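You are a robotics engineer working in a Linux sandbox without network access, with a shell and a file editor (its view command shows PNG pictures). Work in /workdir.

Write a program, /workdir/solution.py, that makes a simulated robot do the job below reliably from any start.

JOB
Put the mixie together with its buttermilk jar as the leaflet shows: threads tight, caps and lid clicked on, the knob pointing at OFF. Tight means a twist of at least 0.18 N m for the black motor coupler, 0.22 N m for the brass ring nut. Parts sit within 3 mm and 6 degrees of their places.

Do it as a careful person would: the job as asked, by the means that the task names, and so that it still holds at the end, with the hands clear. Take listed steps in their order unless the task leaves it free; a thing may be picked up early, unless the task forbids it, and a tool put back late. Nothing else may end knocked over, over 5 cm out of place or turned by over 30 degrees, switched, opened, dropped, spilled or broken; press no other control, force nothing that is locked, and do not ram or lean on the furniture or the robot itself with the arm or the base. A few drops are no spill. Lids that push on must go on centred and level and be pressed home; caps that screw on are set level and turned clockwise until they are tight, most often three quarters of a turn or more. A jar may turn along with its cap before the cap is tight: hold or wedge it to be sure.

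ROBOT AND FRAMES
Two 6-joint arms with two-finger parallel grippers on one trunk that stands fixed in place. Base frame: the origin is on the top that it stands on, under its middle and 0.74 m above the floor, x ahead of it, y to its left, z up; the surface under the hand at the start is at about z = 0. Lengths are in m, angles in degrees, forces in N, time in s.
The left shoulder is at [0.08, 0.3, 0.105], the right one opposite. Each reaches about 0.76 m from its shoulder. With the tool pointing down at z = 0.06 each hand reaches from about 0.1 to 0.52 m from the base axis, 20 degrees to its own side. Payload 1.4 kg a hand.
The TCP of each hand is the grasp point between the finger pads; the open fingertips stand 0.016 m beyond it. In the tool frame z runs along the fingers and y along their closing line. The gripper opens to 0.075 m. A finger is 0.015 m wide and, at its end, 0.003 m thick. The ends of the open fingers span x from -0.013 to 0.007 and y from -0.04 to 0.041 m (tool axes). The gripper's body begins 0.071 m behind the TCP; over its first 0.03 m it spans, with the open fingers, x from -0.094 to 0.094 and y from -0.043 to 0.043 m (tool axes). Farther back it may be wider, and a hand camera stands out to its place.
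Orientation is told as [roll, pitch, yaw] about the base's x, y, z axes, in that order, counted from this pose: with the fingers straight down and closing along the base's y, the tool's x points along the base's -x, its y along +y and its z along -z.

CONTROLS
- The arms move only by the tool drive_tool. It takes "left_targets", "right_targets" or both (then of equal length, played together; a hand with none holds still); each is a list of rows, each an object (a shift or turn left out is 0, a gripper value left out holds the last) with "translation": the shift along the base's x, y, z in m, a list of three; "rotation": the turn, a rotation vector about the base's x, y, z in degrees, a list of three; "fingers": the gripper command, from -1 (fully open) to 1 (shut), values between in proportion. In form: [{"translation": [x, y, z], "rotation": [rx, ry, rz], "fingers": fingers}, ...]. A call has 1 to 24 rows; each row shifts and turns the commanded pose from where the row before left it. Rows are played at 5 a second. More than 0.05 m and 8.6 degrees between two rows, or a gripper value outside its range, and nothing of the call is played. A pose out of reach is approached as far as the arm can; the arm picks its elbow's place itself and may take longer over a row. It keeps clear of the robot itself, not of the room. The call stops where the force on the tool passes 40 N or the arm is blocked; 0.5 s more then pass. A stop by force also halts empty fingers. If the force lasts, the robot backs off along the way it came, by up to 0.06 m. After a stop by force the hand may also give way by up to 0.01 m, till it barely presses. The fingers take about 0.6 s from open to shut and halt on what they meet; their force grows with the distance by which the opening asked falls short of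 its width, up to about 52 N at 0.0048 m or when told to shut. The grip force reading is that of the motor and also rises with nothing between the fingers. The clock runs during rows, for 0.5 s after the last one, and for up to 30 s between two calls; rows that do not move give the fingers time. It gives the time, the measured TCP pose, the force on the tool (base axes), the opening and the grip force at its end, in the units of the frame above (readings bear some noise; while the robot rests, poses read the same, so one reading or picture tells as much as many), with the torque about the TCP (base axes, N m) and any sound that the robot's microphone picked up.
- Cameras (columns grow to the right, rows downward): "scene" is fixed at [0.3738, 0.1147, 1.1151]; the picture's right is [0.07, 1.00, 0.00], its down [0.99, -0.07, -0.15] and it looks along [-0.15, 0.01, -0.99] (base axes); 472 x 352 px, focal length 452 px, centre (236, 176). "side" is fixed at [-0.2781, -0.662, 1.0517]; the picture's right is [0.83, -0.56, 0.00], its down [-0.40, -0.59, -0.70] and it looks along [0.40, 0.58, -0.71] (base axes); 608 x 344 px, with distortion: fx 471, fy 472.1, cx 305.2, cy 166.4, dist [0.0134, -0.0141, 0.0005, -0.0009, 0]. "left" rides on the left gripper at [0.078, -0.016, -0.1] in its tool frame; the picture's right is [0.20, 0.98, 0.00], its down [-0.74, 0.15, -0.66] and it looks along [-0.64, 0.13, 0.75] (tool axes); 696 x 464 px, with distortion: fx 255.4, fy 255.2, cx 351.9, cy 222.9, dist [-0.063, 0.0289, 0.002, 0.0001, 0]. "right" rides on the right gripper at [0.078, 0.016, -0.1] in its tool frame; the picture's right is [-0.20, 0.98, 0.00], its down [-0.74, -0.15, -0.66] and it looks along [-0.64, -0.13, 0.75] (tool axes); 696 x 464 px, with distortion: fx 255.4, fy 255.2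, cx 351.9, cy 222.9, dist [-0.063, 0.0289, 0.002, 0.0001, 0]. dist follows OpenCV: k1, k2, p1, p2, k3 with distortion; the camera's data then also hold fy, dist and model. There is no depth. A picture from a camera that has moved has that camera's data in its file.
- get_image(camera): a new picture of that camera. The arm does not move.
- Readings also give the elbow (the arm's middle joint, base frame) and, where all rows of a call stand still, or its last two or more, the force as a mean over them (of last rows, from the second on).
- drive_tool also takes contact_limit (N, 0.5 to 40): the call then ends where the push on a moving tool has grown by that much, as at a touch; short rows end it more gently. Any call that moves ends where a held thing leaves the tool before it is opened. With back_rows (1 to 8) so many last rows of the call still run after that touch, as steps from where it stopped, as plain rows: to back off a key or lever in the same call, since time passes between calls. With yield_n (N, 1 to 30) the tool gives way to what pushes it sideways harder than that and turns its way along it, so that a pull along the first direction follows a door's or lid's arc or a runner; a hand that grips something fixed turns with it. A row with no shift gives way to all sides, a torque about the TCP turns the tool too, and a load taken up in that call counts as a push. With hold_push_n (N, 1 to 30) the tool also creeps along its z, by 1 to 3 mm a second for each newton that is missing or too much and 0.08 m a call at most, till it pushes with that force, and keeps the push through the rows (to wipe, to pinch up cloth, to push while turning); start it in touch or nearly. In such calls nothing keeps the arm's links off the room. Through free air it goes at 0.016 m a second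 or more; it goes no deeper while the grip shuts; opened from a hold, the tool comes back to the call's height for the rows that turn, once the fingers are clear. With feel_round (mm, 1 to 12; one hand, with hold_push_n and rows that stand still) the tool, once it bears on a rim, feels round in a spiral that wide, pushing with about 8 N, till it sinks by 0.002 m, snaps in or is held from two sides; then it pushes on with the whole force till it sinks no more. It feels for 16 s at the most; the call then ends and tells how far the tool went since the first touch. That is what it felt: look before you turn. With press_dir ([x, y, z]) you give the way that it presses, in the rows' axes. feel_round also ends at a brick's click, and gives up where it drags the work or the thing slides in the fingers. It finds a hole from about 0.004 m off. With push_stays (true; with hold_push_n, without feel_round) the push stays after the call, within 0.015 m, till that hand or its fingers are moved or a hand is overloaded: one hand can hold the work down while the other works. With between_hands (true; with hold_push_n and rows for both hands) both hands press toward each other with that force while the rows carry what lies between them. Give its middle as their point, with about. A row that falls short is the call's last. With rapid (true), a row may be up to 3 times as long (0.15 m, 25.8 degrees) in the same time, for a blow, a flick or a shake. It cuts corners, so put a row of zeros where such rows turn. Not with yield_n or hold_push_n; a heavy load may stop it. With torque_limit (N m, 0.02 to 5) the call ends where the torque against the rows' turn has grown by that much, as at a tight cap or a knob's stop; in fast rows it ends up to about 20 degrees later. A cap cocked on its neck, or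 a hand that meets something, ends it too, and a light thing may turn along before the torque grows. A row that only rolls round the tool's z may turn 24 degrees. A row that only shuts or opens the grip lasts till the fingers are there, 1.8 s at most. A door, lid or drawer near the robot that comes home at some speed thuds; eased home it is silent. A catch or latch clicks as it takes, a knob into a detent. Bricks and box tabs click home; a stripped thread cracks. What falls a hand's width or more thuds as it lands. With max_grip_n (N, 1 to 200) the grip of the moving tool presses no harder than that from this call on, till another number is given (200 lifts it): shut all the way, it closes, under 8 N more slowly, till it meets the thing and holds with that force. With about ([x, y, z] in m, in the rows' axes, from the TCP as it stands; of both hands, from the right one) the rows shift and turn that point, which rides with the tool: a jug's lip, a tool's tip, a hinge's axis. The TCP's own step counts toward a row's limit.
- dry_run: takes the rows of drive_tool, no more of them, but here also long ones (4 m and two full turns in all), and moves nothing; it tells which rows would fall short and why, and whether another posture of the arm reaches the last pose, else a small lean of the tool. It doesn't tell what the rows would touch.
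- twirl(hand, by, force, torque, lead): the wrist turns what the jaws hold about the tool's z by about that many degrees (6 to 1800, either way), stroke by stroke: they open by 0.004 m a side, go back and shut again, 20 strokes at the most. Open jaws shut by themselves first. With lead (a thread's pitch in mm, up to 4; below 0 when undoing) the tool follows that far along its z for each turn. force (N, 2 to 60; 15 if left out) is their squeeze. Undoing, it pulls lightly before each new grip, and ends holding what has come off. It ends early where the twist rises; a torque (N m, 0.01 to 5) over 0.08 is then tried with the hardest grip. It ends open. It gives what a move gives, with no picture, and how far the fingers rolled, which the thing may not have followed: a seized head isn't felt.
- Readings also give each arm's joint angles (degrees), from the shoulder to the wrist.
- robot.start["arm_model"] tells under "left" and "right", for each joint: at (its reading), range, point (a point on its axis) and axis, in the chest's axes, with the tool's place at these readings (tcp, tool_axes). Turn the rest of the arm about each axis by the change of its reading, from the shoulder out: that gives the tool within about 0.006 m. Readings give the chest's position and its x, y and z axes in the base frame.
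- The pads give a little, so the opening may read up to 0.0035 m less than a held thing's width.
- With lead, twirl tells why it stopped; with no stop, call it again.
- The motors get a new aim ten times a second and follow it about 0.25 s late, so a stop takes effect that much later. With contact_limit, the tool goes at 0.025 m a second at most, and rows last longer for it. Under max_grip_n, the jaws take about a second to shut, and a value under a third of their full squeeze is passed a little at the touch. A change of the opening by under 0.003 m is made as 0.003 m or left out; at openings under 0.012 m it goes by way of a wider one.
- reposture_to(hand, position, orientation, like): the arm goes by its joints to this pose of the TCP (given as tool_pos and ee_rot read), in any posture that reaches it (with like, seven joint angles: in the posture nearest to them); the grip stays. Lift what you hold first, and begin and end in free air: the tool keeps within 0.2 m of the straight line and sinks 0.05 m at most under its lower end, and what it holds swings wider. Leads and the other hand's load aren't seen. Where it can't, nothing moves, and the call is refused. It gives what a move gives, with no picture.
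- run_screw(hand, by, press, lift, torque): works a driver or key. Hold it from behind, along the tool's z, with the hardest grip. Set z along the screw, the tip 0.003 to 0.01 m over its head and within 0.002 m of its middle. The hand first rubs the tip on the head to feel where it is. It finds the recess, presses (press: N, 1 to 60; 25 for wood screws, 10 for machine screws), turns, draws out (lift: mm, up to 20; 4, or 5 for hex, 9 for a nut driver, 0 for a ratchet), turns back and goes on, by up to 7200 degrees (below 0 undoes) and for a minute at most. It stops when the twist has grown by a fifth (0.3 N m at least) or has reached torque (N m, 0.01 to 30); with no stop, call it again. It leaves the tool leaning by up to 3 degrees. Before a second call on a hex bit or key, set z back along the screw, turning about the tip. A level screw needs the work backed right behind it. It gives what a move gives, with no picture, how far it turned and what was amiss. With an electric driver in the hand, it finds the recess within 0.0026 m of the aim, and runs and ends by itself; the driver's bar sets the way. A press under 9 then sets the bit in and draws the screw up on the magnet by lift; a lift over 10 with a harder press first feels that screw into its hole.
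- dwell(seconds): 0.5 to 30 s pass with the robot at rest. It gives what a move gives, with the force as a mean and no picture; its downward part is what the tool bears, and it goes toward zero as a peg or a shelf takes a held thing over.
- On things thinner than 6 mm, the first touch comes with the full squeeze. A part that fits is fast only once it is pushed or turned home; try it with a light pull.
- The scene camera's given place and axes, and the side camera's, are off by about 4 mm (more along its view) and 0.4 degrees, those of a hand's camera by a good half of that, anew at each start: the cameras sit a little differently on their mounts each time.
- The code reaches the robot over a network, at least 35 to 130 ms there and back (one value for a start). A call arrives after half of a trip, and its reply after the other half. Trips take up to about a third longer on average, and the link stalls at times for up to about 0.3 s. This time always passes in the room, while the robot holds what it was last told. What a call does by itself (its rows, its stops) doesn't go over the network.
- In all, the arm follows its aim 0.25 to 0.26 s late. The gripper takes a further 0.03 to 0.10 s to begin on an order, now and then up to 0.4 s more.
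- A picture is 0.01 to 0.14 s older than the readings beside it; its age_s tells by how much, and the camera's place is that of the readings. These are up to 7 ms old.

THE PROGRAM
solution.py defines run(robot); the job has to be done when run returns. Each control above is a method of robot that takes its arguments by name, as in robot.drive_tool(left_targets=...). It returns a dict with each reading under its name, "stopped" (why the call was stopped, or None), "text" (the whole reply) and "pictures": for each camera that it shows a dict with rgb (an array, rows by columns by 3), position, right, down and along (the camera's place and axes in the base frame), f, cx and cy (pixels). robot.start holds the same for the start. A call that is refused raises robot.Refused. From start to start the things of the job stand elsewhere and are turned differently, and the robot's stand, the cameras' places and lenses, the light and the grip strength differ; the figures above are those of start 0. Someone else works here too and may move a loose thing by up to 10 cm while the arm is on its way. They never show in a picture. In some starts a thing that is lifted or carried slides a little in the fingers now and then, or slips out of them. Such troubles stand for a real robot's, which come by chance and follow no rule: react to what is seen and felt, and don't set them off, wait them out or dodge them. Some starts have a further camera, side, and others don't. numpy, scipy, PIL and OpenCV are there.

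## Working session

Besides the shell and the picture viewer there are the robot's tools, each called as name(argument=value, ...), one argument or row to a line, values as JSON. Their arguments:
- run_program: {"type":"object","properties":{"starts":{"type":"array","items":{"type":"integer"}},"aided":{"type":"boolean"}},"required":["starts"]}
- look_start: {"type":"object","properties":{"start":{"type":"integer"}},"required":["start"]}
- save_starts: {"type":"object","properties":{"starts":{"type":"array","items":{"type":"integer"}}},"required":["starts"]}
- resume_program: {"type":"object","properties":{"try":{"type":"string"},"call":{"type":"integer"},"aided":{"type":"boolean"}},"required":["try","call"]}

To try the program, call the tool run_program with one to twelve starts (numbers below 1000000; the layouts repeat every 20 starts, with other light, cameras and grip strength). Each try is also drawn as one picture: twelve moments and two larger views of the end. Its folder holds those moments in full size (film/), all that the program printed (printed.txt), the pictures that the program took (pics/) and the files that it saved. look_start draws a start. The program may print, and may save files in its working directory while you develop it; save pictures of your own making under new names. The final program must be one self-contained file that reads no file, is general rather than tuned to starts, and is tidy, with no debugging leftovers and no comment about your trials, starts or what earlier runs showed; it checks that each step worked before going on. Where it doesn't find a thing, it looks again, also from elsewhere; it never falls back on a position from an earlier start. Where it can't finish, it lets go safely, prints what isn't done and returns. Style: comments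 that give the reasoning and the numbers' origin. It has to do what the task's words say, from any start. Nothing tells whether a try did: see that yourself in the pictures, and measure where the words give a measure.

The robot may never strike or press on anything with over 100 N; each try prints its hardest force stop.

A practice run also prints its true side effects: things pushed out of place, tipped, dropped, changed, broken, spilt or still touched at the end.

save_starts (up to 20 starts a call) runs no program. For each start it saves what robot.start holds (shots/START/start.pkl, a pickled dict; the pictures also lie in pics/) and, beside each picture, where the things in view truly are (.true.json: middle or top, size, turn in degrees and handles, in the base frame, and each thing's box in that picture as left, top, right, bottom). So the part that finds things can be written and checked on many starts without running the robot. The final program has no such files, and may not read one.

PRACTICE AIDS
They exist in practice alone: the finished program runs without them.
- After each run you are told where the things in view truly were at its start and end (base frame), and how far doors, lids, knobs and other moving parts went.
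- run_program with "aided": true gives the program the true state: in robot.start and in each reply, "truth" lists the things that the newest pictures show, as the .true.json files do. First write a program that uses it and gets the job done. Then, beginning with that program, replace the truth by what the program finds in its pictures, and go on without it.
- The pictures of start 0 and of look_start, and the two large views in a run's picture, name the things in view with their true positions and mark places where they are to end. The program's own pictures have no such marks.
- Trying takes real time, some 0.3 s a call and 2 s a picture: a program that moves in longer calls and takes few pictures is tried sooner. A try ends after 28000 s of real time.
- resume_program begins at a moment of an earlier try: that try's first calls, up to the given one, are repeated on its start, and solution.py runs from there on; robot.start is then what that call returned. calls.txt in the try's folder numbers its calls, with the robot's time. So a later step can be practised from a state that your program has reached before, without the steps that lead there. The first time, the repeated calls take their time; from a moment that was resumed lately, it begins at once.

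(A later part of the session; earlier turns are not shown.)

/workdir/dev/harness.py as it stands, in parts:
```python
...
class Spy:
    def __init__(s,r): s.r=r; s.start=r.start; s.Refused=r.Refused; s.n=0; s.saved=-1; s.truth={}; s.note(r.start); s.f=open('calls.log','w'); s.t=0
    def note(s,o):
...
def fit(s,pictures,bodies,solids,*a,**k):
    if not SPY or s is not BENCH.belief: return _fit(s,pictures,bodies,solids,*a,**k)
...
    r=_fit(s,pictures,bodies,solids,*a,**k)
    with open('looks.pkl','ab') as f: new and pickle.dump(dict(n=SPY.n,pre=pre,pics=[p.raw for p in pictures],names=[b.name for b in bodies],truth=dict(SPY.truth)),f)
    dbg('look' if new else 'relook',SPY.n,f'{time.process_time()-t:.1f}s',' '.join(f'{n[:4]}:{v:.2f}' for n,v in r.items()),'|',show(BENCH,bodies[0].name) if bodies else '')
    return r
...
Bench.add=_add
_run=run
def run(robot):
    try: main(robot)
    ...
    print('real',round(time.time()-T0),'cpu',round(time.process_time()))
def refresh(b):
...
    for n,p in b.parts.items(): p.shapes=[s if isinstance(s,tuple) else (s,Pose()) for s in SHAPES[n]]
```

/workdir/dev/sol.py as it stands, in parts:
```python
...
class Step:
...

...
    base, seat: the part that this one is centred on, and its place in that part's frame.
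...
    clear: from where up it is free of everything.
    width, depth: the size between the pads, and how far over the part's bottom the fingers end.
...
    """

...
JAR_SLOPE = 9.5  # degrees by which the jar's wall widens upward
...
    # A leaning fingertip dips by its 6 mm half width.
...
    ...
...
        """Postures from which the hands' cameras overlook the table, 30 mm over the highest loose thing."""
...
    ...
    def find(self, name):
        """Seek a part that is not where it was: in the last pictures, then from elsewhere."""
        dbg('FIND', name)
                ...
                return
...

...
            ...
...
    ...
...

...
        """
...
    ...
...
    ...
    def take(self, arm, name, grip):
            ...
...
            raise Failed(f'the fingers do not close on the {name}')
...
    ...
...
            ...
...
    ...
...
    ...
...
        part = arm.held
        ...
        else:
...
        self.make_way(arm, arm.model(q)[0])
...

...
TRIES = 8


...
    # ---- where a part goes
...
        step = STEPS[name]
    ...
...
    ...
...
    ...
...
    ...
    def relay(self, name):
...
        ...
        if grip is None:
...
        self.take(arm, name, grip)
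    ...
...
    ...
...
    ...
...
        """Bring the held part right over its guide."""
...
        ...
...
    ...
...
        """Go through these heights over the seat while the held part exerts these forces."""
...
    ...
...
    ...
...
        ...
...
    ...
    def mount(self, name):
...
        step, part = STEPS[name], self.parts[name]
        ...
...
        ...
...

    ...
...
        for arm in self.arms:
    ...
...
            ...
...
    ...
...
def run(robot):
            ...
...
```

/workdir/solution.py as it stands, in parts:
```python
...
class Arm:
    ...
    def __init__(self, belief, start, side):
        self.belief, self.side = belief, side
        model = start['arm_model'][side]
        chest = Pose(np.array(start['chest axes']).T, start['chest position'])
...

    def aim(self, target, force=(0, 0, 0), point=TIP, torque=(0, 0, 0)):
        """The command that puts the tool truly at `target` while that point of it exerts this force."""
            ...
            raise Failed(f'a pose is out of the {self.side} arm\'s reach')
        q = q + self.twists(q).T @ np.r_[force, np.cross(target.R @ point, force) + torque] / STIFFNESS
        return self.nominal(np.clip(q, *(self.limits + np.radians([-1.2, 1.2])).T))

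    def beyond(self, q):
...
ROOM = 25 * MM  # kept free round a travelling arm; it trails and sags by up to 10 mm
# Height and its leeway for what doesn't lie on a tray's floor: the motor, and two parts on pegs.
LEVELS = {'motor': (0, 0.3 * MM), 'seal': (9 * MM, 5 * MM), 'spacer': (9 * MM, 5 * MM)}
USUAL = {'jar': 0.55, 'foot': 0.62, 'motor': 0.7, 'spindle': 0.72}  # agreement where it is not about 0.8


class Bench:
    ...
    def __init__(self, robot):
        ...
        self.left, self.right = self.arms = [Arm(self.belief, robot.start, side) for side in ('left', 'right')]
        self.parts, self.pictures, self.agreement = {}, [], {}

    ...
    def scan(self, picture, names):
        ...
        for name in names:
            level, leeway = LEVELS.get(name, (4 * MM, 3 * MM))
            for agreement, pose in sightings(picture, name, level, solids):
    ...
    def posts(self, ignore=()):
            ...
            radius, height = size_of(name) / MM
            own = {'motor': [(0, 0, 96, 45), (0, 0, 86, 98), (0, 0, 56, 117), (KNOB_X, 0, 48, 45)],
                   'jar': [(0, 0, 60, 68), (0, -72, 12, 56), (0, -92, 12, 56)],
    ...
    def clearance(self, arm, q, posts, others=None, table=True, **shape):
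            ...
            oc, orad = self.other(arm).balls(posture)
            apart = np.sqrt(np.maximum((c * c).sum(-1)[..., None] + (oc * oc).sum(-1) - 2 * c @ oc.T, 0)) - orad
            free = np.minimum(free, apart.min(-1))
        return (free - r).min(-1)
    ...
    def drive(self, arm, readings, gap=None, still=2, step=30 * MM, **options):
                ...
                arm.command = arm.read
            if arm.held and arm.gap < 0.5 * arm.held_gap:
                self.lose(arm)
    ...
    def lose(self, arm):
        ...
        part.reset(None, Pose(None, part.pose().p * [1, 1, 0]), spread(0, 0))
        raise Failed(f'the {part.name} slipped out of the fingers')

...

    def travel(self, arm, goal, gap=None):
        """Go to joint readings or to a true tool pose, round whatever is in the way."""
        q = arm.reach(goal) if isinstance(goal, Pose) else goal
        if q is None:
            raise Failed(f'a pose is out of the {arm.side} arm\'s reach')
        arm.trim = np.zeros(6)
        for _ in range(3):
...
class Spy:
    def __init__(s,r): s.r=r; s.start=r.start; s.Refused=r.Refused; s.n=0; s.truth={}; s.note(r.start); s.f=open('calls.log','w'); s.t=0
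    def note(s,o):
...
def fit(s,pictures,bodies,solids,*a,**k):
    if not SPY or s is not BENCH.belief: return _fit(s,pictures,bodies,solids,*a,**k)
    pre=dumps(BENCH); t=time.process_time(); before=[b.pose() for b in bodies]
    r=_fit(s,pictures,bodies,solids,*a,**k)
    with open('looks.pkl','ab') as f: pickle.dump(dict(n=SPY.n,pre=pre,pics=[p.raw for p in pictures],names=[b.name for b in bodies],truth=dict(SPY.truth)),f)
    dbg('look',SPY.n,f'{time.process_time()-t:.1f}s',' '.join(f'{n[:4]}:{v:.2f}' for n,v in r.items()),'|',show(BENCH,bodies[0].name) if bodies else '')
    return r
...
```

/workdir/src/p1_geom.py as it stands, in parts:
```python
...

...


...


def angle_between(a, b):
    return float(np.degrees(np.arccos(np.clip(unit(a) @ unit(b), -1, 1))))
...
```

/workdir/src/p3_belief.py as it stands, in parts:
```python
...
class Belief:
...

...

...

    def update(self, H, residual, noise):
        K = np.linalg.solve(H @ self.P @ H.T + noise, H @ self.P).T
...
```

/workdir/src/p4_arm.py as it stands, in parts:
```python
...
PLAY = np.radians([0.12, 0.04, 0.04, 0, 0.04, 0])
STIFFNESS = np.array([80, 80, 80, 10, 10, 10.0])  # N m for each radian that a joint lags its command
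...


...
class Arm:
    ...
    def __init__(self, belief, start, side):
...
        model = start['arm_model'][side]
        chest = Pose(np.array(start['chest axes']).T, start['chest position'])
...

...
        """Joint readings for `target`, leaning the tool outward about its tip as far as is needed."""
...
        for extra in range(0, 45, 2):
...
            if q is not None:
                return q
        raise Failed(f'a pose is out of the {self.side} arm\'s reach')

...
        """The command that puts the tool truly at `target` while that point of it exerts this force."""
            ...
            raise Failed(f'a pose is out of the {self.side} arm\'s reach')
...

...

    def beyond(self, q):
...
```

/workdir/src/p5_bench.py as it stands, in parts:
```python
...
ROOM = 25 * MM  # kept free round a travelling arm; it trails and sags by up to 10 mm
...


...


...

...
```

View /workdir/pics/o.png

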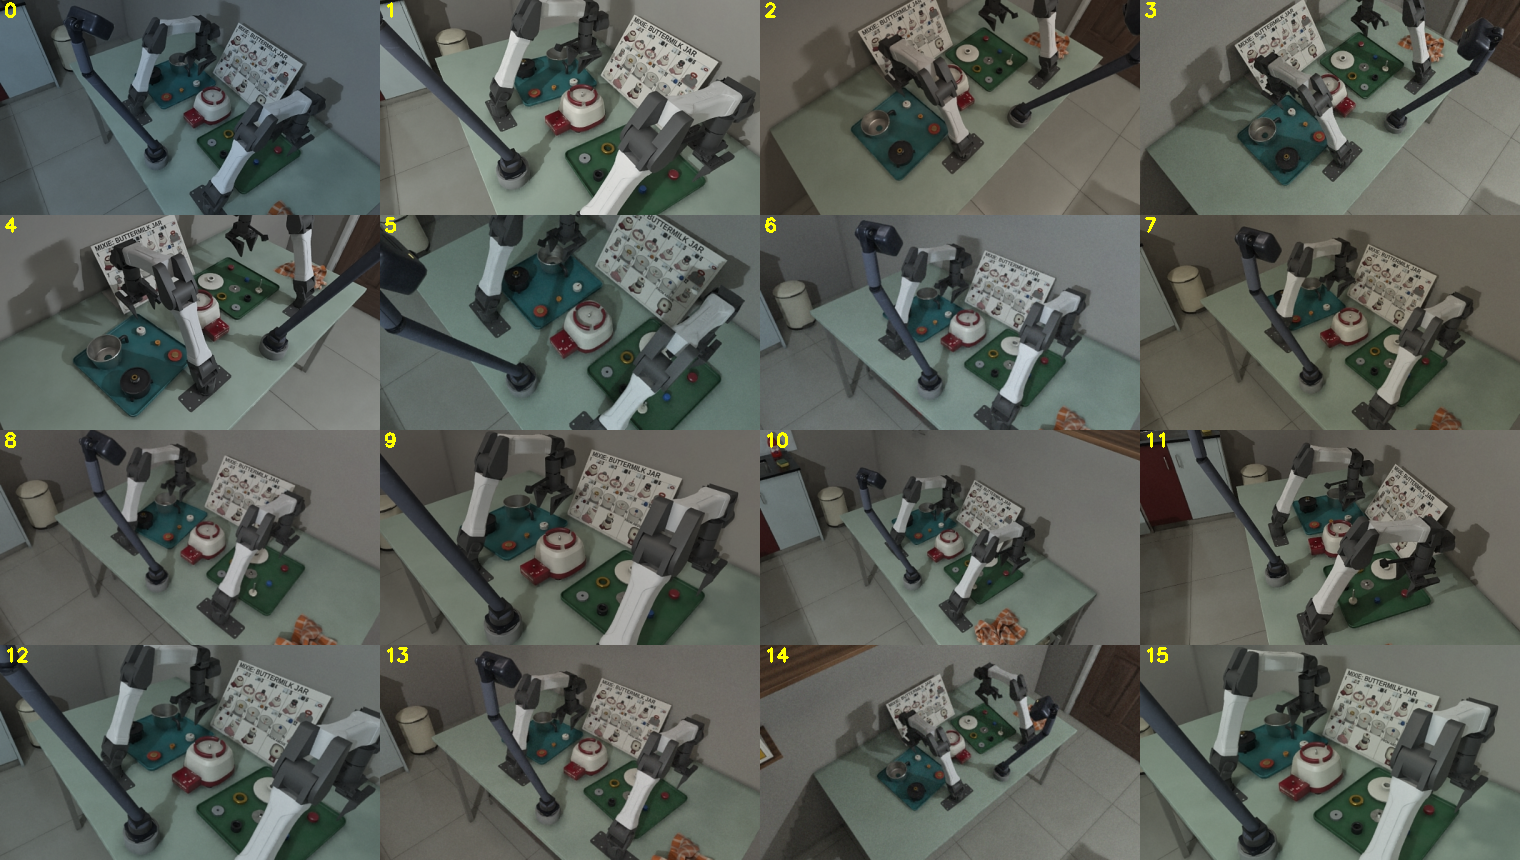

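```bash
cd /workdir; cp -r src /tmp/src_v1
python3 - <<'E'
s=open('src/p3_belief.py').read()
s=s.replace('''    def update(self, H, residual, noise):''','''    def snapshot(self):
        return self.P.copy(), [dict(vars(frame)) for frame in self.frames]

    def restore(self, snapshot):
        self.P = snapshot[0].copy()
        for frame, values in zip(self.frames, snapshot[1]):
            vars(frame).update(values)

    def update(self, H, residual, noise):''')
open('src/p3_belief.py','w').write(s)

s=open('src/p4_arm.py').read()
s=s.replace('''STIFFNESS = np.array([80, 80, 80, 10, 10, 10.0])  # N m for each radian that a joint lags its command
''','''STIFFNESS = np.array([80, 80, 80, 10, 10, 10.0])  # N m for each radian that a joint lags its command
WRIST = 3  # the joint that pitches the hand; its range ends where the tool would stand upright high up
''')
s=s.replace('''        q = q + self.twists(q).T @ np.r_[force, np.cross(target.R @ point, force) + torque] / STIFFNESS
        return self.nominal(np.clip(q, *(self.limits + np.radians([-1.2, 1.2])).T))
''','''        twists, limits = self.twists(q), (self.limits + np.radians([-1.2, 1.2])).T
        lag = (twists[:3] - skew(target.R @ point) @ twists[3:]).T / STIFFNESS[:, None]
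        wanted = np.clip(q, *limits) + lag @ force
        # What the wrist can't give at the end of its range is made up by slanting the force outward.
        level = lag[WRIST] * [1, 1, 0]
        wanted += lag @ level * (np.clip(wanted, *limits) - wanted)[WRIST] / (level @ level)
        return self.nominal(np.clip(wanted, *limits))

    def strength(self, q):
        """The hardest downward push (N) of the fingertips that slants by no more than 1 in 5."""
        way = self.twists(q)[:3, WRIST]
        spare = STIFFNESS[WRIST] * (self.limits[WRIST, 1] + np.radians(1.2) - q[WRIST])
        return spare / max(-way[2] - 0.2 * np.hypot(*way[:2]), 1e-3)
''').replace("def aim(self, target, force=(0, 0, 0), point=TIP, torque=(0, 0, 0)):","def aim(self, target, force=(0, 0, 0), point=TIP):")
s=s.replace("        self.belief, self.side = belief, side\n","        self.belief, self.side, self.sign = belief, side, 1 if side == 'left' else -1\n")
s=s.replace('''    def aim(self''','''    def lean_to(self, target):
        """Joint readings for `target`, leaning the tool outward about its tip as far as is needed."""
        axis = turn(Z, self.bearing(target.p))[:, 1]
        for extra in range(0, 45, 2):
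            q = self.reach(target.turned(turn(axis, -extra), target(TIP)))
            if q is not None:
                return q
        raise Failed(f'a pose is out of the {self.side} arm\\'s reach')

    def aim(self''')
open('src/p4_arm.py','w').write(s)

s=open('src/p5_bench.py').read()
a=s.index('    def look(self'); b=s.index('    def recognise')
s=s[:a]+'''    def look(self, arms, name, doubt=None):
        """Take pictures and correct the belief by the parts nearby.

        With `doubt`, the named part may have jumped by that much; that is believed only where it
        explains the pictures clearly better.
        """
        self.pictures = [self.snap(arm) for arm in arms]
        before = self.belief.snapshot()
        best = self.refit(name).get(name, 1) + 0.07, self.agreement, self.belief.snapshot()
        for scale in () if doubt is None else (1, 2.5):
            if scale == 1 or best[0] < 0.8 * USUAL[name]:
                self.belief.restore(before)
                self.parts[name].loosen(scale * doubt)
                if self.refit(name).get(name, 0) > best[0]:
                    best = self.agreement[name], self.agreement, self.belief.snapshot()
                    dbg('JUMP', name, scale)
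        self.agreement = best[1]
        self.belief.restore(best[2])

    def refit(self, first):
        near = [part for name, part in sorted(self.parts.items(), key=lambda item: item[0] != first)
                if min(np.linalg.norm(part.pose().p - p.camera.pose().p) for p in self.pictures) < 0.38]
        self.agreement = self.belief.fit(self.pictures, near, self.solids())
        return self.agreement

    def loose(self):
        return [name for name, part in self.parts.items() if part.parent is None]

    def scan(self, picture, names, within=np.inf):
        """Seek these parts by their looks alone, no farther than `within` from their last places."""
        camera = picture.camera
        solids = [solid for solid in self.solids() if solid.name not in names]
        found = []
        for name in names:
            level, leeway = LEVELS[name]
            for agreement, pose in sightings(picture, name, level, solids):
                J = camera.jacobian(pose.p)[2]
                off = (pose.p[2] - level) ** 2 / (leeway ** 2 + J @ self.belief.P @ J + (4 * MM) ** 2)
                if name not in self.parts or apart(pose.p, self.parts[name].pose().p) < within:
                    found.append((agreement / USUAL[name] - 0.03 * off, name, pose, camera.pose().inv() @ pose))
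        taken = {n: self.parts[n].pose() for n in self.loose() if n not in names and self.agreement.get(n, 1) > 0.4}
        for quality, name, pose, relative in sorted(found, key=lambda f: -f[0]):
            if quality < 0.72 or name in taken or any(
                    apart(pose.p, other.p) < 0.8 * (size_of(name)[0] + size_of(n)[0]) for n, other in taken.items()):
                continue
            dbg('sight', name, round(quality, 2), pose.p * 1e3, round(heading(pose.R[:, 0])))
            taken[name] = pose
            if not self.recognise(name, camera, camera.pose() @ relative):
                self.adopt(name, camera, relative)
        return [name for name in names if name in taken]

'''+s[b:]
s=s.replace("LEVELS.get(name, (4 * MM, 3 * MM))","LEVELS[name]")
s=s.replace('''# Height and its leeway for what doesn't lie on a tray's floor: the motor, and two parts on pegs.
LEVELS = {'motor': (0, 0.3 * MM), 'seal': (9 * MM, 5 * MM), 'spacer': (9 * MM, 5 * MM)}
USUAL = {'jar': 0.55, 'foot': 0.62, 'motor': 0.7, 'spindle': 0.72}  # agreement where it is not about 0.8
''','''# Height and its leeway: the motor stands on the table, two parts sit on pegs, the others on a tray's floor.
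LEVELS = dict.fromkeys(SHAPES, (4 * MM, 3 * MM))
LEVELS.update(motor=(0, 0.3 * MM), seal=(9 * MM, 5 * MM), spacer=(9 * MM, 5 * MM))
# How well the outline of a part that is in its place agrees with a picture.
USUAL = dict.fromkeys(SHAPES, 0.8)
USUAL.update(jar=0.55, foot=0.62, motor=0.7, spindle=0.72, whipper=0.72)
''')
s=s.replace("self.parts, self.pictures, self.agreement = {}, [], {}","self.parts, self.pictures, self.agreement, self.clicked = {}, [], {}, False")
s=s.replace("""{'motor': [(0, 0, 96, 45), (0, 0, 86, 98), (0, 0, 56, 117), (KNOB_X, 0, 48, 45)],""","""{'motor': [(0, 0, 82, 40), (0, 0, 78, 65), (0, 0, 74, 100), (0, 0, 56, 117), (KNOB_X, 0, 48, 35)]
                   + [(x, y, 49, 100) for x in (-28, 28) for y in (-28, 28)],""")
s=s.replace("apart = np.sqrt(np.maximum((c * c)","between = np.sqrt(np.maximum((c * c)").replace("np.minimum(free, apart.min(-1))","np.minimum(free, between.min(-1))")
s=s.replace('''            each.take(reply)
        return reply''','''            each.take(reply)
        self.clicked |= 'click' in reply['text']
        return reply''')
s=s.replace("if arm.held and arm.gap < 0.5 * arm.held_gap:","if arm.held and arm.gap < max(0.4 * arm.held_gap, arm.held_gap - 8 * MM):")
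s=s.replace('''        raise Failed(f'the {part.name} slipped out of the fingers')''','''        raise Missing(part.name, 'slipped out of the fingers')''')
s=s.replace('''class Bench:''','''class Missing(Failed):
    def __init__(self, name, why='is not where it was'):
        super().__init__(f'the {name} {why}')
        self.name = name


class Bench:''')
s=s.replace('''    def travel(self, arm, goal, gap=None):
        """Go to joint readings or to a true tool pose, round whatever is in the way."""
        q = arm.reach(goal) if isinstance(goal, Pose) else goal
        if q is None:
            raise Failed(f'a pose is out of the {arm.side} arm\\'s reach')
''','''    def hoist(self, arm, pose, rises, **options):
        """Move straight up or down through these heights over `pose`."""
        return self.slide(arm, [arm.model(arm.lean_to(pose.shifted(r * Z)))[0] for r in rises], **options)

    def headroom(self, arm, pose, least, **shape):
        """How far over `pose` the hand and its load are clear of the things round them."""
        rises, free = least + np.arange(0, 0.1, 0.01), []
        for rise in rises:
            free.append(self.clearance(arm, arm.lean_to(pose.shifted(rise * Z)), self.posts(), [], **shape))
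            if free[-1] > 0.8 * ROOM:
                break
        return rises[np.argmax(np.array(free) > min(max(free) - 4 * MM, 0.8 * ROOM))]

    def rise(self, arm, least):
        self.hoist(arm, arm.pose(), ladder(0, self.headroom(arm, arm.pose(), least)))

    def park(self, arm):
        self.travel(arm, arm.lean_to(hand_at(np.array([0.25, arm.sign * 0.52, 0.2]), arm.sign * 50, 20)))

    def make_way(self, arm, target):
        """Park the other arm if it stands near the way to `target`."""
        ways = [np.linspace(arm.q, arm.lean_to(target.shifted(rise * Z)), 6)[2:] for rise in (0, 0.08)]
        if self.clearance(arm, np.vstack(ways), self.posts()[:1], table=False).min() < 1.4 * ROOM:
            self.park(self.other(arm))

    def travel(self, arm, q, gap=None):
        """Go to these joint readings, round whatever is in the way."""
''')
s=s.replace('''        # The leaflet leans on the wall beyond the trays.
        free = np.minimum(free, 0.87 * (0.555 - c[..., 0]) + 0.49 * np.minimum(c[..., 2], 0.25))
        if table:
''','''        # The leaflet leans on the wall beyond the trays.
        free = np.minimum(free, 0.87 * (0.555 - c[..., 0]) + 0.49 * np.minimum(c[..., 2], 0.25))
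        if table:
''')
open('src/p5_bench.py','w').write(s)

s=open('src/p1_geom.py').read()
s=s.replace('''def angle_between''','''def apart(a, b):
    """Level distance."""
    return float(np.hypot(*(a - b)[:2]))


def ladder(start, end, step=8 * MM):
    """Even steps from `start`, which is left out, to `end`."""
    return np.linspace(start, end, int(abs(end - start) / step) + 2)[1:]


def angle_between''')
open('src/p1_geom.py','w').write(s)
E
cat > src/p6_handling.py <<'E'


# ---------------------------------------------------------------- the leaflet

class Step:
    """One picture of the leaflet. Lengths are given in mm, as measured on the parts.

    fit: 'loose' drops into place, 'thread' is screwed, 'tight' is pushed on, 'snap' also clicks.
    base, seat: the part that this one is centred on, and its place in that part's frame.
    entry: how far over its seat it first meets its guide; rest: where it stops if merely set down;
    clear: from where up it is free of everything.
    width, depth: the size between the pads, and how far over the part's bottom the fingers end.
    squeeze: grip force in N. leans: the range of tool leans that leaves the hand room.
    repeat: the turn after which the part looks the same again (0: any).
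    """

    def __init__(self, fit, base, seat, entry, rest, clear, width, depth, squeeze, leans=(8, 36), repeat=0):
        self.fit, self.base, self.squeeze, self.leans, self.repeat = fit, base, squeeze, leans, repeat
        self.seat = (np.array(seat) if np.ndim(seat) else seat * Z) * MM
        self.entry, self.rest, self.clear, self.width, self.depth = np.array([entry, rest, clear, width, depth]) * MM
        self.push = {'loose': 12, 'thread': 4}.get(fit, 30)  # N at the most; push fits take up to about 25


STEPS = {
    'shield': Step('loose', 'motor', 100, 17, 0, 17, 37.8, 1.5, 20),
    'coupler': Step('thread', 'motor', 108, 9, 4, 9, 32, 6, 25),
    'spindle': Step('loose', 'motor', 119, 8, 0, 8, 8, 24, 30),
    'foot': Step('loose', 'motor', 100, 54, 0, 94, 28.4, 47, 50, repeat=120),
    'seal': Step('tight', 'foot', 44, 21, 19, 51, 51.8, 0, 40),
    'jar': Step('loose', 'foot', 48.5, 16, 0, 46, 3, 48, 50, repeat=360),
    'nut': Step('thread', 'foot', 52, 13, 6, 65, 43.6, 4, 25, (16, 20)),
    'spacer': Step('loose', 'spindle', 46, 30, 0, 52, 20, 1.5, 20, (18, 30)),
    'whipper': Step('loose', 'spindle', 54, 22, 0, 44, 17.6, 5, 25, (18, 32)),
    'cap': Step('snap', 'spindle', 66, 10, 4, 32, 21.6, 3, 40, (20, 40)),
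    'lid': Step('snap', 'jar', 62, 6, 4, 6, 33, 17, 50, (20, 52)),
    'stopper': Step('snap', 'lid', 19.5, 8, 4, 8, 31.8, 9.5, 40, (20, 52)),
    'knob': Step('snap', 'motor', (KNOB_X, 0, PANEL_Z), 11, 4, 11, 36, 5, 40, repeat=360),
}
JAR_SLOPE = 9.5  # degrees by which the jar's wall widens upward
TRAY_LEAN = 38  # beyond this lean the hand's camera would come down on a tray's rim
SLIP = spread([2.5, 0.2, 2.5], [0.5, 5, 0.5])  # between the pads a part can slide and swivel
NUDGE = spread([1.5, 1.5, 3], 2.5)  # a part that is let go may sink and settle


def tool_yaw(pose):
    return heading(pose.R[:, 1]) - 90


def grips(name, yaw, lean):
    """Tool poses in the part's frame. The jar is too wide for the fingers and is taken by its wall."""
    # A leaning fingertip dips by its 6 mm half width.
    grip = hand_at(Z * (STEPS[name].depth + (1 + 6 * np.sin(np.radians(lean))) * MM), yaw, lean)
    if name != 'jar':
        return [grip]
    ahead, aside = turn(Z, yaw)[:, :2].T
    return [grip.turned(turn(ahead, -s * JAR_SLOPE), grip(TIP)).shifted(s * 55.5 * MM * aside) for s in (1, -1)]


# ---------------------------------------------------------------- finding, taking and setting down

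class Handling(Bench):
    def __init__(self, robot):
        super().__init__(robot)
        self.homes = {}

    def outlooks(self, everywhere):
        """Postures from which the hands' cameras overlook the table, 30 mm over the highest loose thing."""
        views = [(0.38, 0.42, 0), (0.23, 0.44, 0), (0.25, 0.27, -45), (0.37, 0.16, 0), (0.24, 0.1, 0)]
        if everywhere:
            views += [(0.2, 0.15, -100), (0.22, 0.46, 100), (0.42, 0.3, -70), (0.42, 0.3, 70), (0.3, 0.3, 0)]
        for arm in self.arms:
            for x, y, yaw in views:
                yield arm, arm.lean_to(hand_at(np.array([x, arm.sign * y, 0.15]), arm.sign * yaw, 0))

    def look_from(self, arm, q, names):
        self.make_way(arm, arm.model(q)[0])
        self.travel(arm, q, None if arm.held else FULL_GAP)
        self.pictures, self.agreement = [self.snap(arm)], {}
        found = self.scan(self.pictures[0], names)
        self.refit(names[0])
        return found

    def survey(self):
        for arm in self.arms:
            self.hoist(arm, arm.pose(), [0.15 - arm.tip()[2]])
        for arm, q in self.outlooks(False):
            self.look_from(arm, q, list(SHAPES))
        for name in SHAPES:
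            if name not in self.parts:
                self.find(name)
        self.homes = {name: self.parts[name].pose().p for name in STEPS}

    def find(self, name):
        """Seek a part that is not where it was: in the last pictures, then from elsewhere."""
        dbg('FIND', name)
        last = self.parts[name].pose().p if name in self.parts else np.zeros(3)
        views = [(arm, arm.q) for arm in self.arms if apart(arm.tip(), last) < 0.2]
        views += sorted(self.outlooks(True), key=lambda v: apart(v[0].nominal(v[1]).p, last) + bool(v[0].held))
        for arm, q in views:
            if self.clearance(arm, q, self.posts(), []) > ROOM / 2 and self.look_from(arm, q, [name]):
                return
        raise Missing(name, 'is nowhere to be seen')

    def watch(self, arms, name, doubt=None):
        """Look, follow up the things that were moved, and give up the present move if it depends on one."""
        self.look(arms, name, doubt)
        needed = [name, 'motor']
        strays = {n: self.parts[n].pose().p for n in self.loose()
                  if self.agreement.get(n, 1) < (0.55 if n in needed else 0.3) * USUAL[n]}
        unseen = list(strays)
        for picture in self.pictures:
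            found = self.scan(picture, unseen, 0.14)
            unseen = [n for n in unseen if n not in found]
        if len(unseen) < len(strays):
            self.refit(name)
        for n in needed:
            if n in strays and apart(strays[n], self.parts[n].pose().p) > 5 * MM:
                raise Failed(f'the {n} was moved')
        for n in needed[:1 + (apart(arms[0].tip(), self.parts['motor'].pose().p) < 0.03)]:
            if self.agreement.get(n, 1) < 0.3 * USUAL[n]:
                raise Missing(n)

    def plan(self, arm, name, pose, goals, leans, cramped, push=0):
        """Cost and pose of the easiest grip on the part at `pose` that also reaches `goals(grip)`.

        Where the first goal is `cramped`, the hand's room is checked there as well.
        """
        mounted = pose.p[2] > 0.09
        posts = self.posts([name] + [n for n in self.parts if mounted and self.parts[n].parent] + ['motor'] * mounted)
        gap = STEPS[name].width + 12 * MM
        best, found = np.inf, None
        for lean in range(leans[0], min(leans[1], 90 if mounted else TRAY_LEAN) + 1, 2):
            for off in sorted(range(-105, 106, 15), key=abs):
                for grip in grips(name, arm.bearing(pose.p) + off - heading(pose.R[:, 0]), lean):
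                    ends = goals(grip)
                    cost = lean / 4 + (off / 60) ** 2 + (wrap(tool_yaw(ends[0]) - arm.bearing(ends[0].p)) / 30) ** 2
                    qs = []
                    for target in ends + [(pose @ grip).shifted((0.012 if mounted else 0.03) * Z), pose @ grip]:
                        qs.append(arm.reach(target) if cost < best else None)
                        if qs[-1] is None or arm.beyond(qs[-1]) > -np.radians(2):
                            break
                    else:
                        free = self.clearance(arm, np.array(qs[-2:] + qs[:cramped]), posts, [], table=False, gap=gap)
                        cost += np.maximum(15 - free / MM, 0).sum() / 3 + 0.4 * max(push - arm.strength(qs[0]), 0)
                        if free.min() > 2 * MM and cost < best:
                            best, found = cost, grip
        return best, found

    def opening(self, name):
        """The gap that frees a part. Round the nut, the jar leaves the fingers next to no room."""
        mounted = self.parts[name].pose().p[2] > 0.035
        return STEPS[name].width + (16 if not mounted else 5 if name == 'nut' else 10) * MM

    def take(self, arm, name, grip):
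        step, part, gap = STEPS[name], self.parts[name], self.opening(name)
        dbg('grip', name, arm.side, round(tool_yaw(part.pose() @ grip)), round(angle_between(grip.R[:, 2], -Z)))
        top = size_of(name)[1] - step.depth
        hover = self.headroom(arm, part.pose() @ grip, top + 0.03, gap=gap)
        self.make_way(arm, part.pose() @ grip)
        self.travel(arm, arm.lean_to((part.pose() @ grip).shifted(hover * Z)), gap)
        self.watch([arm], name, NUDGE)
        self.hoist(arm, part.pose() @ grip, ladder(hover, top + 7 * MM, 20 * MM))
        self.watch([arm], name)
        self.settle(arm, (part.pose() @ grip).shifted(4 * MM * Z), 3 * MM)
        self.watch([arm], name)
        self.settle(arm, part.pose() @ grip, 0.8 * MM)
        self.drive(arm, [], gap=0, still=5, max_grip_n=step.squeeze)
        if not max(step.width - 7 * MM, 0.7 * MM) < arm.gap < step.width + 3 * MM:
            self.drive(arm, [], gap=gap, still=4)
            raise Failed(f'the fingers do not close on the {name}')
        arm.held, arm.held_gap = part, arm.gap
        part.attach(arm)
        # The pads centre the part and stand it square between them.
        part.loosen(spread([0.4, 2, 0.3], [2, 0.7, 2]))
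        if name != 'jar':
            up = part.local.R[:, 2]
            square = Pose(swing(up, up * [1, 0, 1]) @ part.local.R, part.local.p * [1, 0, 1])
            part.expect(square, spread([99, 0.3, 99], [0.5, 99, 5]))

    def lift(self, arm):
        self.rise(arm, 0.035)
        self.watch([arm], arm.held.name, SLIP)

    def release(self, arm, name, onto):
        part, arm.held = self.parts[name], None
        part.attach(onto)
        part.loosen(spread([0.7, 0.7, 1], 1.5))
        self.slide(arm, [arm.pose()], gap=self.opening(name), still=4)
        self.rise(arm, size_of(name)[1] - STEPS[name].depth + 0.02)

    def free_spots(self, name):
        """Places on the trays that other parts have left; those of the rings have pegs."""
        radius = size_of(name)[0]
        posts = np.vstack([self.posts([name])] + [(*self.homes[n][:2], 0.015, 0) for n in ('seal', 'spacer')])
        for home in self.homes.values():
            middle = np.mean([p for p in self.homes.values() if apart(p, home) < 0.25], 0)
            # A part's place is at least 35 mm from its tray's rim; a wider part is set farther in.
            spot = home + unit((middle - home) * [1, 1, 0]) * 1.5 * max(radius - 0.03, 0)
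            if (np.hypot(*(posts[:, :2] - spot[:2]).T) - posts[:, 2]).min() > radius + 0.012:
                yield spot

    def standing(self, arm, name, spot, grip, off=0):
        """The tool pose that stands a part on `spot`; one with a marked side is turned as it will be needed."""
        spin = heading(self.parts['motor'].pose().R[:, 0])
        if STEPS[name].repeat != 360:
            spin = arm.bearing(spot) - tool_yaw(grip)
        return Pose(turn(Z, spin + off), spot) @ grip

    def set_down(self, arm, spots):
        """Stand the held part on the first of these places where the hand has room."""
        part = arm.held
        for spot, off in itertools.product(spots, (0, 25, -25, 50, -50)):
            q = arm.reach(self.standing(arm, part.name, spot, part.local.inv(), off))
            if q is not None and self.clearance(arm, q, self.posts(), [], table=False, gap=arm.gap + 0.012) > 0:
                break
        else:
            raise Failed(f'there is no room to set the {part.name} down')
        self.make_way(arm, arm.model(q)[0])
        self.travel(arm, arm.lean_to(arm.model(q)[0].shifted(0.035 * Z)))
        self.look([arm], part.name, SLIP)
        # The last 5 mm only load the soft joints, by about 3 N.
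        self.hoist(arm, self.standing(arm, part.name, spot, part.local.inv(), off), ladder(0.03, -0.005, 6 * MM))
        self.release(arm, part.name, None)
        self.watch([arm], part.name, NUDGE)
E
cat > src/p7_job.py <<'E'


# ---------------------------------------------------------------- putting it together

class Job(Handling):
    # ---- where a part goes

    def seat(self, name):
        """The part's final place, plumb under the mouth of its guide."""
        step = STEPS[name]
        return self.parts[step.base].pose()(step.seat + step.entry * Z) - step.entry * Z

    def seated(self, arm, name, grip, off=0):
        """The tool's pose with the part home, heading `off` degrees beside the arm as far as symmetry allows."""
        repeat, motor, p = STEPS[name].repeat, self.parts['motor'].pose(), self.seat(name)
        spin = wrap(arm.bearing(p) + off - tool_yaw(motor @ grip))
        if repeat:
            spin = repeat * round(spin / repeat)
        return Pose(motor.R @ turn(Z, spin), p) @ grip

    def goal(self, arm, rise=0.0, off=0):
        return self.seated(arm, arm.held.name, arm.held.local.inv(), off).shifted(rise * Z)

    def miss(self, name):
        return self.parts[name].pose().p - self.seat(name)

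    def on_guide(self, name):
        miss, step = self.miss(name), STEPS[name]
        return np.hypot(*miss[:2]) < 3 * MM and -4 * MM < miss[2] < max(step.entry - 2.5 * MM, step.rest + MM)

    def is_home(self, name):
        """Within about two thirds of what the task allows, which leaves room for the cameras' error."""
        miss, step = self.miss(name), STEPS[name]
        R = self.parts['motor'].pose().R.T @ self.parts[name].pose().R
        twist = (heading(R[:, 0]) + step.repeat / 2) % step.repeat - step.repeat / 2 if step.repeat else 0
        dbg('HOME?', name, miss * 1e3, round(angle_between(R[:, 2], Z), 1), round(twist, 1))
        return np.hypot(*miss[:2]) < 2.3 * MM and abs(miss[2]) < 2 * MM and max(angle_between(R[:, 2], Z), abs(twist)) < 4

    # ---- fetching

    def best_grip(self, name, pose, push):
        """Cost, arm and grip of the easiest way to bring the part from `pose` to its seat."""
        step, options = STEPS[name], []
        for arm in self.arms:
            def goals(grip):
                home = self.seated(arm, name, grip)
                swung = [self.seated(arm, name, grip, off) for off in (-24, 24) if step.fit == 'thread']
                return [home, home.shifted((step.entry + 4 * MM) * Z)] + swung

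            cost, grip = self.plan(arm, name, pose, goals, step.leans, name == 'knob', push)
            options.append((cost + 20 * apart(arm.points[0], self.seat(name)), arm, grip))
        return min(options, key=lambda option: option[0])

    def relay(self, name):
        """One hand brings a part to a place from which the other can mount it."""
        pose, options = self.parts[name].pose(), []
        for spot in self.free_spots(name):
            onward = self.best_grip(name, Pose(self.parts['motor'].pose().R, spot), 0)[0]
            for arm in self.arms if onward < np.inf else ():
                cost, grip = self.plan(arm, name, pose, lambda g: [self.standing(arm, name, spot, g)], (8, 36), True)
                options.append((cost + onward, arm, grip, spot))
        _, arm, grip, spot = min(options, key=lambda option: option[0], default=[None] * 4)
        if grip is None:
            raise Failed(f'no hand can bring the {name} to its place')
        self.take(arm, name, grip)
        self.lift(arm)
        self.set_down(arm, [spot])

    def fetch(self, name):
        step = STEPS[name]
        push = step.push if self.on_guide(name) else 0.6 * step.push
        for _ in range(2):
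            _, arm, grip = self.best_grip(name, self.parts[name].pose(), push)
            if grip is not None:
                self.take(arm, name, grip)
                return arm
            self.relay(name)
        raise Failed(f'no hand can bring the {name} to its place')

    def holds_well(self, arm):
        """Whether the part still sits in the fingers so that it can be mounted."""
        step, grip = STEPS[arm.held.name], arm.held.local.inv()
        lean = np.degrees(np.arctan2(-grip.R[2, 0], -grip.R[2, 2]))
        least = step.leans[0] - (3 if step.fit == 'thread' else 8)
        return least < lean < step.leans[1] + 3 and arm.reach(self.goal(arm, step.entry)) is not None

    # ---- fitting

    def stand_by(self, arm):
        """The other hand watches the work from the side."""
        name, other = arm.held.name, self.other(arm)
        step = STEPS[name]
        target = self.seat(name) + max(step.entry, step.depth) * Z
        sweep = [(0, 0), (step.clear + 0.03, 0)] + [(0, -56), (0, 56)] * (step.fit == 'thread')
        postures = [arm.lean_to(self.goal(arm, rise, off)) for rise, off in sweep]
        in_jar = name == 'nut' or step.base == 'spindle'
        eye = target + turn(Z, arm.bearing(target) - 90 * arm.sign) @ ([0.11, 0, 0.17] if in_jar else [0.17, 0, 0.1])
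        self.travel(other, self.viewpoint(other, target, eye, postures), FULL_GAP)

    def present(self, arm):
        """Bring the held part right over its guide."""
        part, both = arm.held, [arm, self.other(arm)]
        name, step = part.name, STEPS[part.name]
        self.make_way(arm, self.goal(arm))
        self.travel(arm, arm.lean_to(self.goal(arm, step.clear + 0.025)))
        self.watch([arm], name, SLIP)
        if not self.holds_well(arm):
            raise Failed(f'the {name} has slid in the fingers')
        self.stand_by(arm)
        self.watch(both, name, SLIP)
        self.hoist(arm, self.goal(arm), ladder(step.clear + 0.025, step.entry + 0.008))
        self.watch(both, name, SLIP)
        for _ in range(4):
            self.settle(arm, self.goal(arm, step.entry + 4 * MM), 0.5 * MM, part.local.p)
            self.watch(both, name, SLIP)
            dbg('miss', self.miss(name) * 1e3)
            if np.hypot(*self.miss(name)[:2]) < 0.6 * MM:
                break

    def bear(self, arm, rises, forces, **options):
        """Go through these heights over the seat while the held part exerts these forces."""
        off = wrap(tool_yaw(arm.pose()) - arm.bearing(self.seat(arm.held.name)))
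        goal = self.goal(arm, 0, off)
        return self.drive(arm, [arm.aim(goal.shifted(rise * Z), force, arm.held.local.p)
                                for rise, force in zip(rises, forces)], **options)

    def lower(self, arm):
        """Feel the part down its guide: where it sticks, rock it and push harder."""
        name, step = arm.held.name, STEPS[arm.held.name]
        floor = {'thread': step.rest - MM, 'snap': -4 * MM}.get(step.fit, 0)
        most = np.clip(arm.strength(arm.q), 4, step.push)
        push, stuck = 0.0, 0
        for _ in range(30):
            rise = self.miss(name)[2]
            lead = min(8 * MM, max(rise - step.rest, 0) + 4 * MM)
            self.bear(arm, np.linspace(rise, rise - lead, 4)[1:], [-push * Z] * 3)
            now = self.miss(name)[2]
            dbg('lower', self.miss(name) * 1e3, round(push), round(most), arm.force, self.clicked)
            if step.fit == 'snap' and self.clicked:
                break
            if now < floor + 0.8 * MM - 0.07 * MM * push:  # the arm bends unread by 0.07 mm for each N
                break
            if now > rise - 2.5 * MM:
                stuck += 1
                if push >= most and stuck > 2:
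                    break
                if stuck <= 2:
                    star = ring_of(1.5 * stuck, -4, 6)[[0, 3, 1, 4, 2, 5]]
                    self.bear(arm, [now] * 7, [*star, -4 * Z], step=25 * MM)
                push = min(most, push + 4 * (self.miss(name)[2] > now - 2.5 * MM))
        self.bear(arm, [self.miss(name)[2]] * 2, [-push / 2 * Z, 0 * Z])

    def screw(self, arm):
        """Turn the part down its thread, stroke by stroke, till it is tight."""
        part, both = arm.held, [arm, self.other(arm)]
        name, step = part.name, STEPS[part.name]
        half = next((half for half in range(56, 16, -8)
                     if all(arm.reach(self.goal(arm, 5 * MM, off)) is not None for off in (half, -half))), 16)
        first, last = arm.bearing(self.seat(name)) + np.array([half, -half])
        lean = angle_between(arm.pose().R[:, 2], -Z)

        def sweep(end, by=8):
            base = Pose(None, self.seat(name) + self.miss(name)[2] * Z)
            return [base @ grips(name, yaw, lean)[0] for yaw in ladder(tool_yaw(arm.pose()), end, by)]

        arm.held = None
        part.attach(self.parts[step.base])
        drag = [0.1]  # N m that a free stroke shows, from the thread's and the wrist's friction
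        for _ in range(2600 // (2 * half)):  # the threads take 3 and 4 turns
            # With this light squeeze the pads slip before the thread can take harm.
            reply = self.drive(arm, [arm.aim(pose, -3 * Z) for pose in sweep(last)], still=0, torque_limit=0.25)
            dbg('stroke', round(tool_yaw(arm.pose()) - last), arm.torque * 10, bool(reply['stopped']))
            if reply['stopped'] or arm.torque[2] > np.median(drag) + 0.17:
                for pose in sweep(last - 6, 2):
                    self.drive(arm, [arm.aim(pose, -2 * Z)], still=0, max_grip_n=48)
                    dbg('tighten', arm.torque * 10, round(tool_yaw(arm.pose()) - tool_yaw(pose), 1))
                    if arm.torque[2] > np.median(drag) + TIGHT:
                        return True
            else:
                drag.append(arm.torque[2])
            self.slide(arm, [arm.pose()], gap=step.width + 5 * MM)
            self.slide(arm, sweep(first))
            part.loosen(spread([0.1, 0.1, 0.7], 0.3))
            self.look(both, name)
            self.drive(arm, [], gap=0, max_grip_n=step.squeeze)
        return False

    def mount(self, name):
        """One try at a step, from wherever the part now is."""
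        step, part = STEPS[name], self.parts[name]
        checkpoint(self, name)
        arm = part.parent if part.parent in self.arms else self.fetch(name)
        if not self.on_guide(name):
            self.clicked = False
            self.lift(arm)
            self.present(arm)
        else:
            self.stand_by(arm)
        checkpoint(self, name + ' over')
        self.lower(arm)
        # The parts below have some play.
        self.parts[step.base].loosen(spread([0.3, 0.3, 0.1], [0.1, 0.1, 0.3]))
        self.look([arm, self.other(arm)], name, SLIP)
        checkpoint(self, name + ' down')
        if not self.on_guide(name):
            raise Failed(f'the {name} does not enter its place')
        fast = self.screw(arm) if step.fit == 'thread' else self.clicked or step.fit != 'snap'
        self.release(arm, name, self.parts[step.base])
        self.watch([arm, self.other(arm)], name, NUDGE)
        if not (self.is_home(name) and fast):
            raise Failed(f'the {name} is not home')

    # ---- the whole job

    def recover(self):
        """Get the hands free after a try that went wrong; a part that is badly held is set down."""
        for arm in self.arms:
            arm.trim = np.zeros(6)
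            self.slide(arm, [arm.pose()])
            if self.clearance(arm, arm.q, self.posts(), []) < ROOM / 2:
                self.rise(arm, 0.02)
        for arm in self.arms:
            if arm.held and not self.holds_well(arm):
                self.put_back(arm)

    def put_back(self, arm):
        home = self.homes[arm.held.name]
        self.set_down(arm, sorted(self.free_spots(arm.held.name), key=lambda spot: apart(spot, home)))

    def complete(self, name):
        trouble = None
        for _ in range(TRIES):
            try:
                if trouble:
                    self.recover()
                if isinstance(trouble, Missing) and self.parts[trouble.name].parent not in self.arms:
                    self.find(trouble.name)
                self.mount(name)
                return
            except Failed as error:
                print(f'{name}: {error}')
                trouble = error
        raise trouble

    def retire(self):
        """Let go of everything and take the hands away."""
        for arm in sorted(self.arms, key=lambda arm: bool(arm.held)):
            for move in (self.recover, lambda: arm.held and self.put_back(arm), lambda: self.park(arm)):
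                try:
                    move()
                except Failed as error:
                    print(error)


def run(robot):
    job, to_do = Job(robot), list(STEPS)
    try:
        job.survey()
        while to_do:
            job.complete(to_do[0])
            to_do.pop(0)
        print('The mixie is put together.')
    except (Failed, robot.Refused) as error:
        print(f'Not done: {", ".join(to_do)} ({error}).')
    job.retire()
E
python3 - <<'E'
s=open('/workdir/src/p7_job.py').read()
s=s.replace("class Job(Handling):","TIGHT = 0.36  # N m beyond the friction; the task asks for 0.18 and 0.22, and readings scatter by 0.05\nTRIES = 8\n\n\nclass Job(Handling):")
open('/workdir/src/p7_job.py','w').write(s)
s=open('/workdir/dev/harness.py').read()
s=s.replace("""    pre=dumps(BENCH); t=time.process_time(); before=[b.pose() for b in bodies]
    r=_fit(s,pictures,bodies,solids,*a,**k)
    with open('looks.pkl','ab') as f: pickle""","""    new=SPY.saved!=SPY.n; SPY.saved=SPY.n; pre=new and dumps(BENCH); t=time.process_time()
    r=_fit(s,pictures,bodies,solids,*a,**k)
    with open('looks.pkl','ab') as f: new and pickle""").replace("dbg('look',SPY.n,","dbg('look' if new else 'relook',SPY.n,").replace("s.n=0; s.truth","s.n=0; s.saved=-1; s.truth")
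s=s.replace("def run(robot):","_run=run\ndef run(robot):")
s=s.replace("def refresh(b):\n","""def refresh(b):
    for a in b.arms: a.sign=1 if a.side=='left' else -1
    b.clicked=getattr(b,'clicked',False)
""")
open('/workdir/dev/harness.py','w').write(s)
E
cat > dev/e6.py <<'E'
def main(robot):
    b=begin(robot,Job)
    b.homes={n:np.array(p)*MM for n,p in dict(shield=(242,-65,4),coupler=(242,-145,4),spindle=(242,-225,4),foot=(224,480,4),seal=(223,304,12),jar=(394,483,4),nut=(332,-70,4),spacer=(313,311,12),whipper=(332,-160,4),cap=(332,-250,4),lid=(442,-110,4),stopper=(447,-260,4),knob=(408,318,4)).items()}
    for n in list(STEPS)[:9]:
        if b.parts[n].parent is None: b.parts[n].attach(b.parts[STEPS[n].base])
    for n in list(STEPS)[9:]:
        try: b.mount(n)
        except Failed as e:
            print(n,e)
            if 'not home' not in str(e): raise
    checkpoint(b,'end'); b.retire()
E
dev/build.sh dev/e6.py runs/017_start9/state_684.bin
cat > dev/plan.py <<'E'
import sys; sys.path.insert(0,'/workdir/dev')
from c1 import *
sol.dbg=lambda *a:None
for s in map(int,sys.argv[1:]):
    b=bench(s,Job); t0=time.time(); out=[]
    for n,t in truth(s).items(): b.add(n,true_pose(t),spread(1,1))
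    b.homes={n:b.parts[n].pose().p for n in STEPS}
    for n,st in STEPS.items():
        c,arm,g=b.best_grip(n,b.parts[n].pose(),.6*st.push); r=''
        if g is None:
            b.take=lambda a,n,g:out.append(f'[{a.side[0]}{angle_between(g.R[:,2],-Z):.0f}'); b.lift=lambda a:0
            def sd(a,sp): b.parts[n].local=Pose(None,sp[0]); out.append(f'{(sp[0][:2]*1e3).round()}]')
            b.set_down=sd
            try: b.relay(n)
            except Failed as e: out.append(str(e))
            c,arm,g=b.best_grip(n,b.parts[n].pose(),.6*st.push)
        if g is not None:
            h=b.seated(arm,n,g); p=b.parts[n].pose()@g; q=arm.reach(h)
            out.append(f"{n[:4]}:{arm.side[0]}{angle_between(g.R[:,2],-Z):.0f} o{wrap(tool_yaw(p)-arm.bearing(p.p)):.0f}/{wrap(tool_yaw(h)-arm.bearing(h.p)):.0f} F{min(arm.strength(q),99):.0f} c{b.clearance(arm,arm.reach(p) if n!='knob' else q,b.posts([n]),[],table=False,gap=st.width+.012)*1e3:.0f}")
        b.parts[n].reset(b.parts[st.base],Pose(None,st.seat),spread(1,1))
    print(s,round(time.time()-t0),' '.join(out))
E
python3 dev/plan.py 9 5 19
```

```text
Traceback (most recent call last):
  File "/workdir/dev/plan.py", line 9, in <module>
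    c,arm,g=b.best_grip(n,b.parts[n].pose(),.6*st.push); r=''
            ~~~~~~~~~~~^^^^^^^^^^^^^^^^^^^^^^^^^^^^^^^^
  File "/workdir/dev/sol.py", line 1504, in best_grip
    cost, grip = self.plan(arm, name, pose, goals, step.leans, name == 'knob', push)
                 ~~~~~~~~~^^^^^^^^^^^^^^^^^^^^^^^^^^^^^^^^^^^^^^^^^^^^^^^^^^^^^^^^^^
  File "/workdir/dev/sol.py", line 1355, in plan
    posts = self.posts([name] + [n for n in self.parts if mounted and self.parts[n].parent] + ['motor'] * mounted)
                                                                                              ~~~~~~~~~~^~~~~~~~~
TypeError: can't multiply sequence by non-int of type 'numpy.bool'
```

```bash
cd /workdir; python3 - <<'E'
s=open('src/p6_handling.py').read()
s=s.replace("[name] + [n for n in self.parts if mounted and self.parts[n].parent] + ['motor'] * mounted","self.parts if mounted else [name]")
open('src/p6_handling.py','w').write(s)
E
dev/build.sh dev/e6.py runs/017_start9/state_684.bin; python3 dev/plan.py 9 5 19
```

```text
9 36 shie:l8 o0/-0 F99 c37 coup:l8 o-15/0 F99 c21 spin:l26 o0/0 F99 c38 foot:l16 o30/-12 F99 c50 seal:l8 o30/0 F99 c30 jar:l19 o-37/20 F99 c39 nut:l16 o15/0 F99 c33 spac:l18 o0/-0 F99 c51 whip:l20 o0/0 F99 c25 cap:l36 o0/0 F87 c31 lid:l30 o0/0 F72 c20 stop:r38 o0/0 F41 c51 knob:l36 o-15/36 F99 c13
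5 33 shie:r8 o-15/0 F99 c15 coup:r8 o-15/0 F99 c24 spin:r12 o-30/0 F99 c35 foot:l20 o46/-9 F99 c39 seal:l12 o15/0 F99 c25 jar:l20 o-38/17 F99 c43 nut:r16 o0/0 F99 c24 spac:l18 o0/0 F99 c42 whip:r20 o0/0 F99 c46 cap:r20 o0/-0 F99 c51 lid:r26 o0/0 F64 c49 stop:r28 o0/0 F46 c50 knob:l36 o-15/29 F99 c5
19 95 shie:l8 o0/-0 F99 c37 coup:l8 o-15/0 F99 c21 spin:l26 o0/0 F99 c38 foot:l18 o15/-12 F99 c51 seal:l10 o30/-0 F99 c23 jar:l19 o-51/18 F99 c38 nut:l16 o0/0 F99 c33 spac:l18 o0/0 F99 c49 whip:l20 o0/0 F99 c39 cap:l36 o0/0 F91 c40 lid:l26 o0/0 F79 c23 [r8 [242. -65.]] stop:l26 o0/0 F54 c46 knob:l36 o-15/48 F99 c17
```

```bash
cd /workdir; sed -i 's/(20, 52))/(20, 40))/' src/p6_handling.py; dev/build.sh dev/e6.py runs/017_start9/state_684.bin; cat > /tmp/a.py <<'E'
import sys; sys.path.insert(0,'/workdir/dev')
from c1 import *
sol.dbg=lambda *a:None
for s in (5,8,0,1,4,11):
    b=bench(s,Job)
    for n,t in truth(s).items(): b.add(n,true_pose(t),spread(1,1))
    for n,st in list(STEPS.items())[:-1]: b.parts[n].reset(b.parts[st.base],Pose(None,st.seat),spread(1,1))
    n='knob'; c,arm,g=b.best_grip(n,b.parts[n].pose(),18)
    if g is None: print(s,None); continue
    h=b.seated(arm,n,g); q=arm.reach(h); posts=b.posts([n]); f=[b.clearance(arm,q,posts[i:i+1],[],table=False,gap=.048) for i in range(len(posts))]
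    print(s,arm.side,angle_between(g.R[:,2],-Z),tool_yaw(g),[(round(f[i]*1e3),posts[i,2:]*1e3) for i in np.argsort(f)[:3]],'pick',b.clearance(arm,arm.reach(b.parts[n].pose()@g),posts,[],table=False))
E
python3 /tmp/a.py
```

```text
5 left 36.0 -32.60286617975998 [(5, array([ 62. , 223.5])), (7, array([ 60. , 216.5])), (12, array([ 49., 100.]))] pick 0.05192953704528873
8 left 7.999999999999981 -130.20902492780797 [(4, array([ 49., 100.])), (7, array([ 62. , 223.5])), (8, array([ 74., 100.]))] pick 0.04324148114247687
0 left 36.0 -16.80580360131458 [(13, array([ 62. , 223.5])), (15, array([ 60. , 216.5])), (17, array([ 49., 100.]))] pick 0.05200780457829597
1 left 36.0 -8.024498765949133 [(17, array([48., 35.])), (17, array([ 62. , 223.5])), (19, array([ 60. , 216.5]))] pick 0.052073427152069376
4 left 34.0 -4.043480415455406 [(15, array([ 62. , 223.5])), (16, array([48., 35.])), (17, array([ 60. , 216.5]))] pick 0.05198841663180152
11 left 36.0 -16.570197894975976 [(13, array([ 62. , 223.5])), (15, array([ 60. , 216.5])), (16, array([ 49., 100.]))] pick 0.05185867522846076
```

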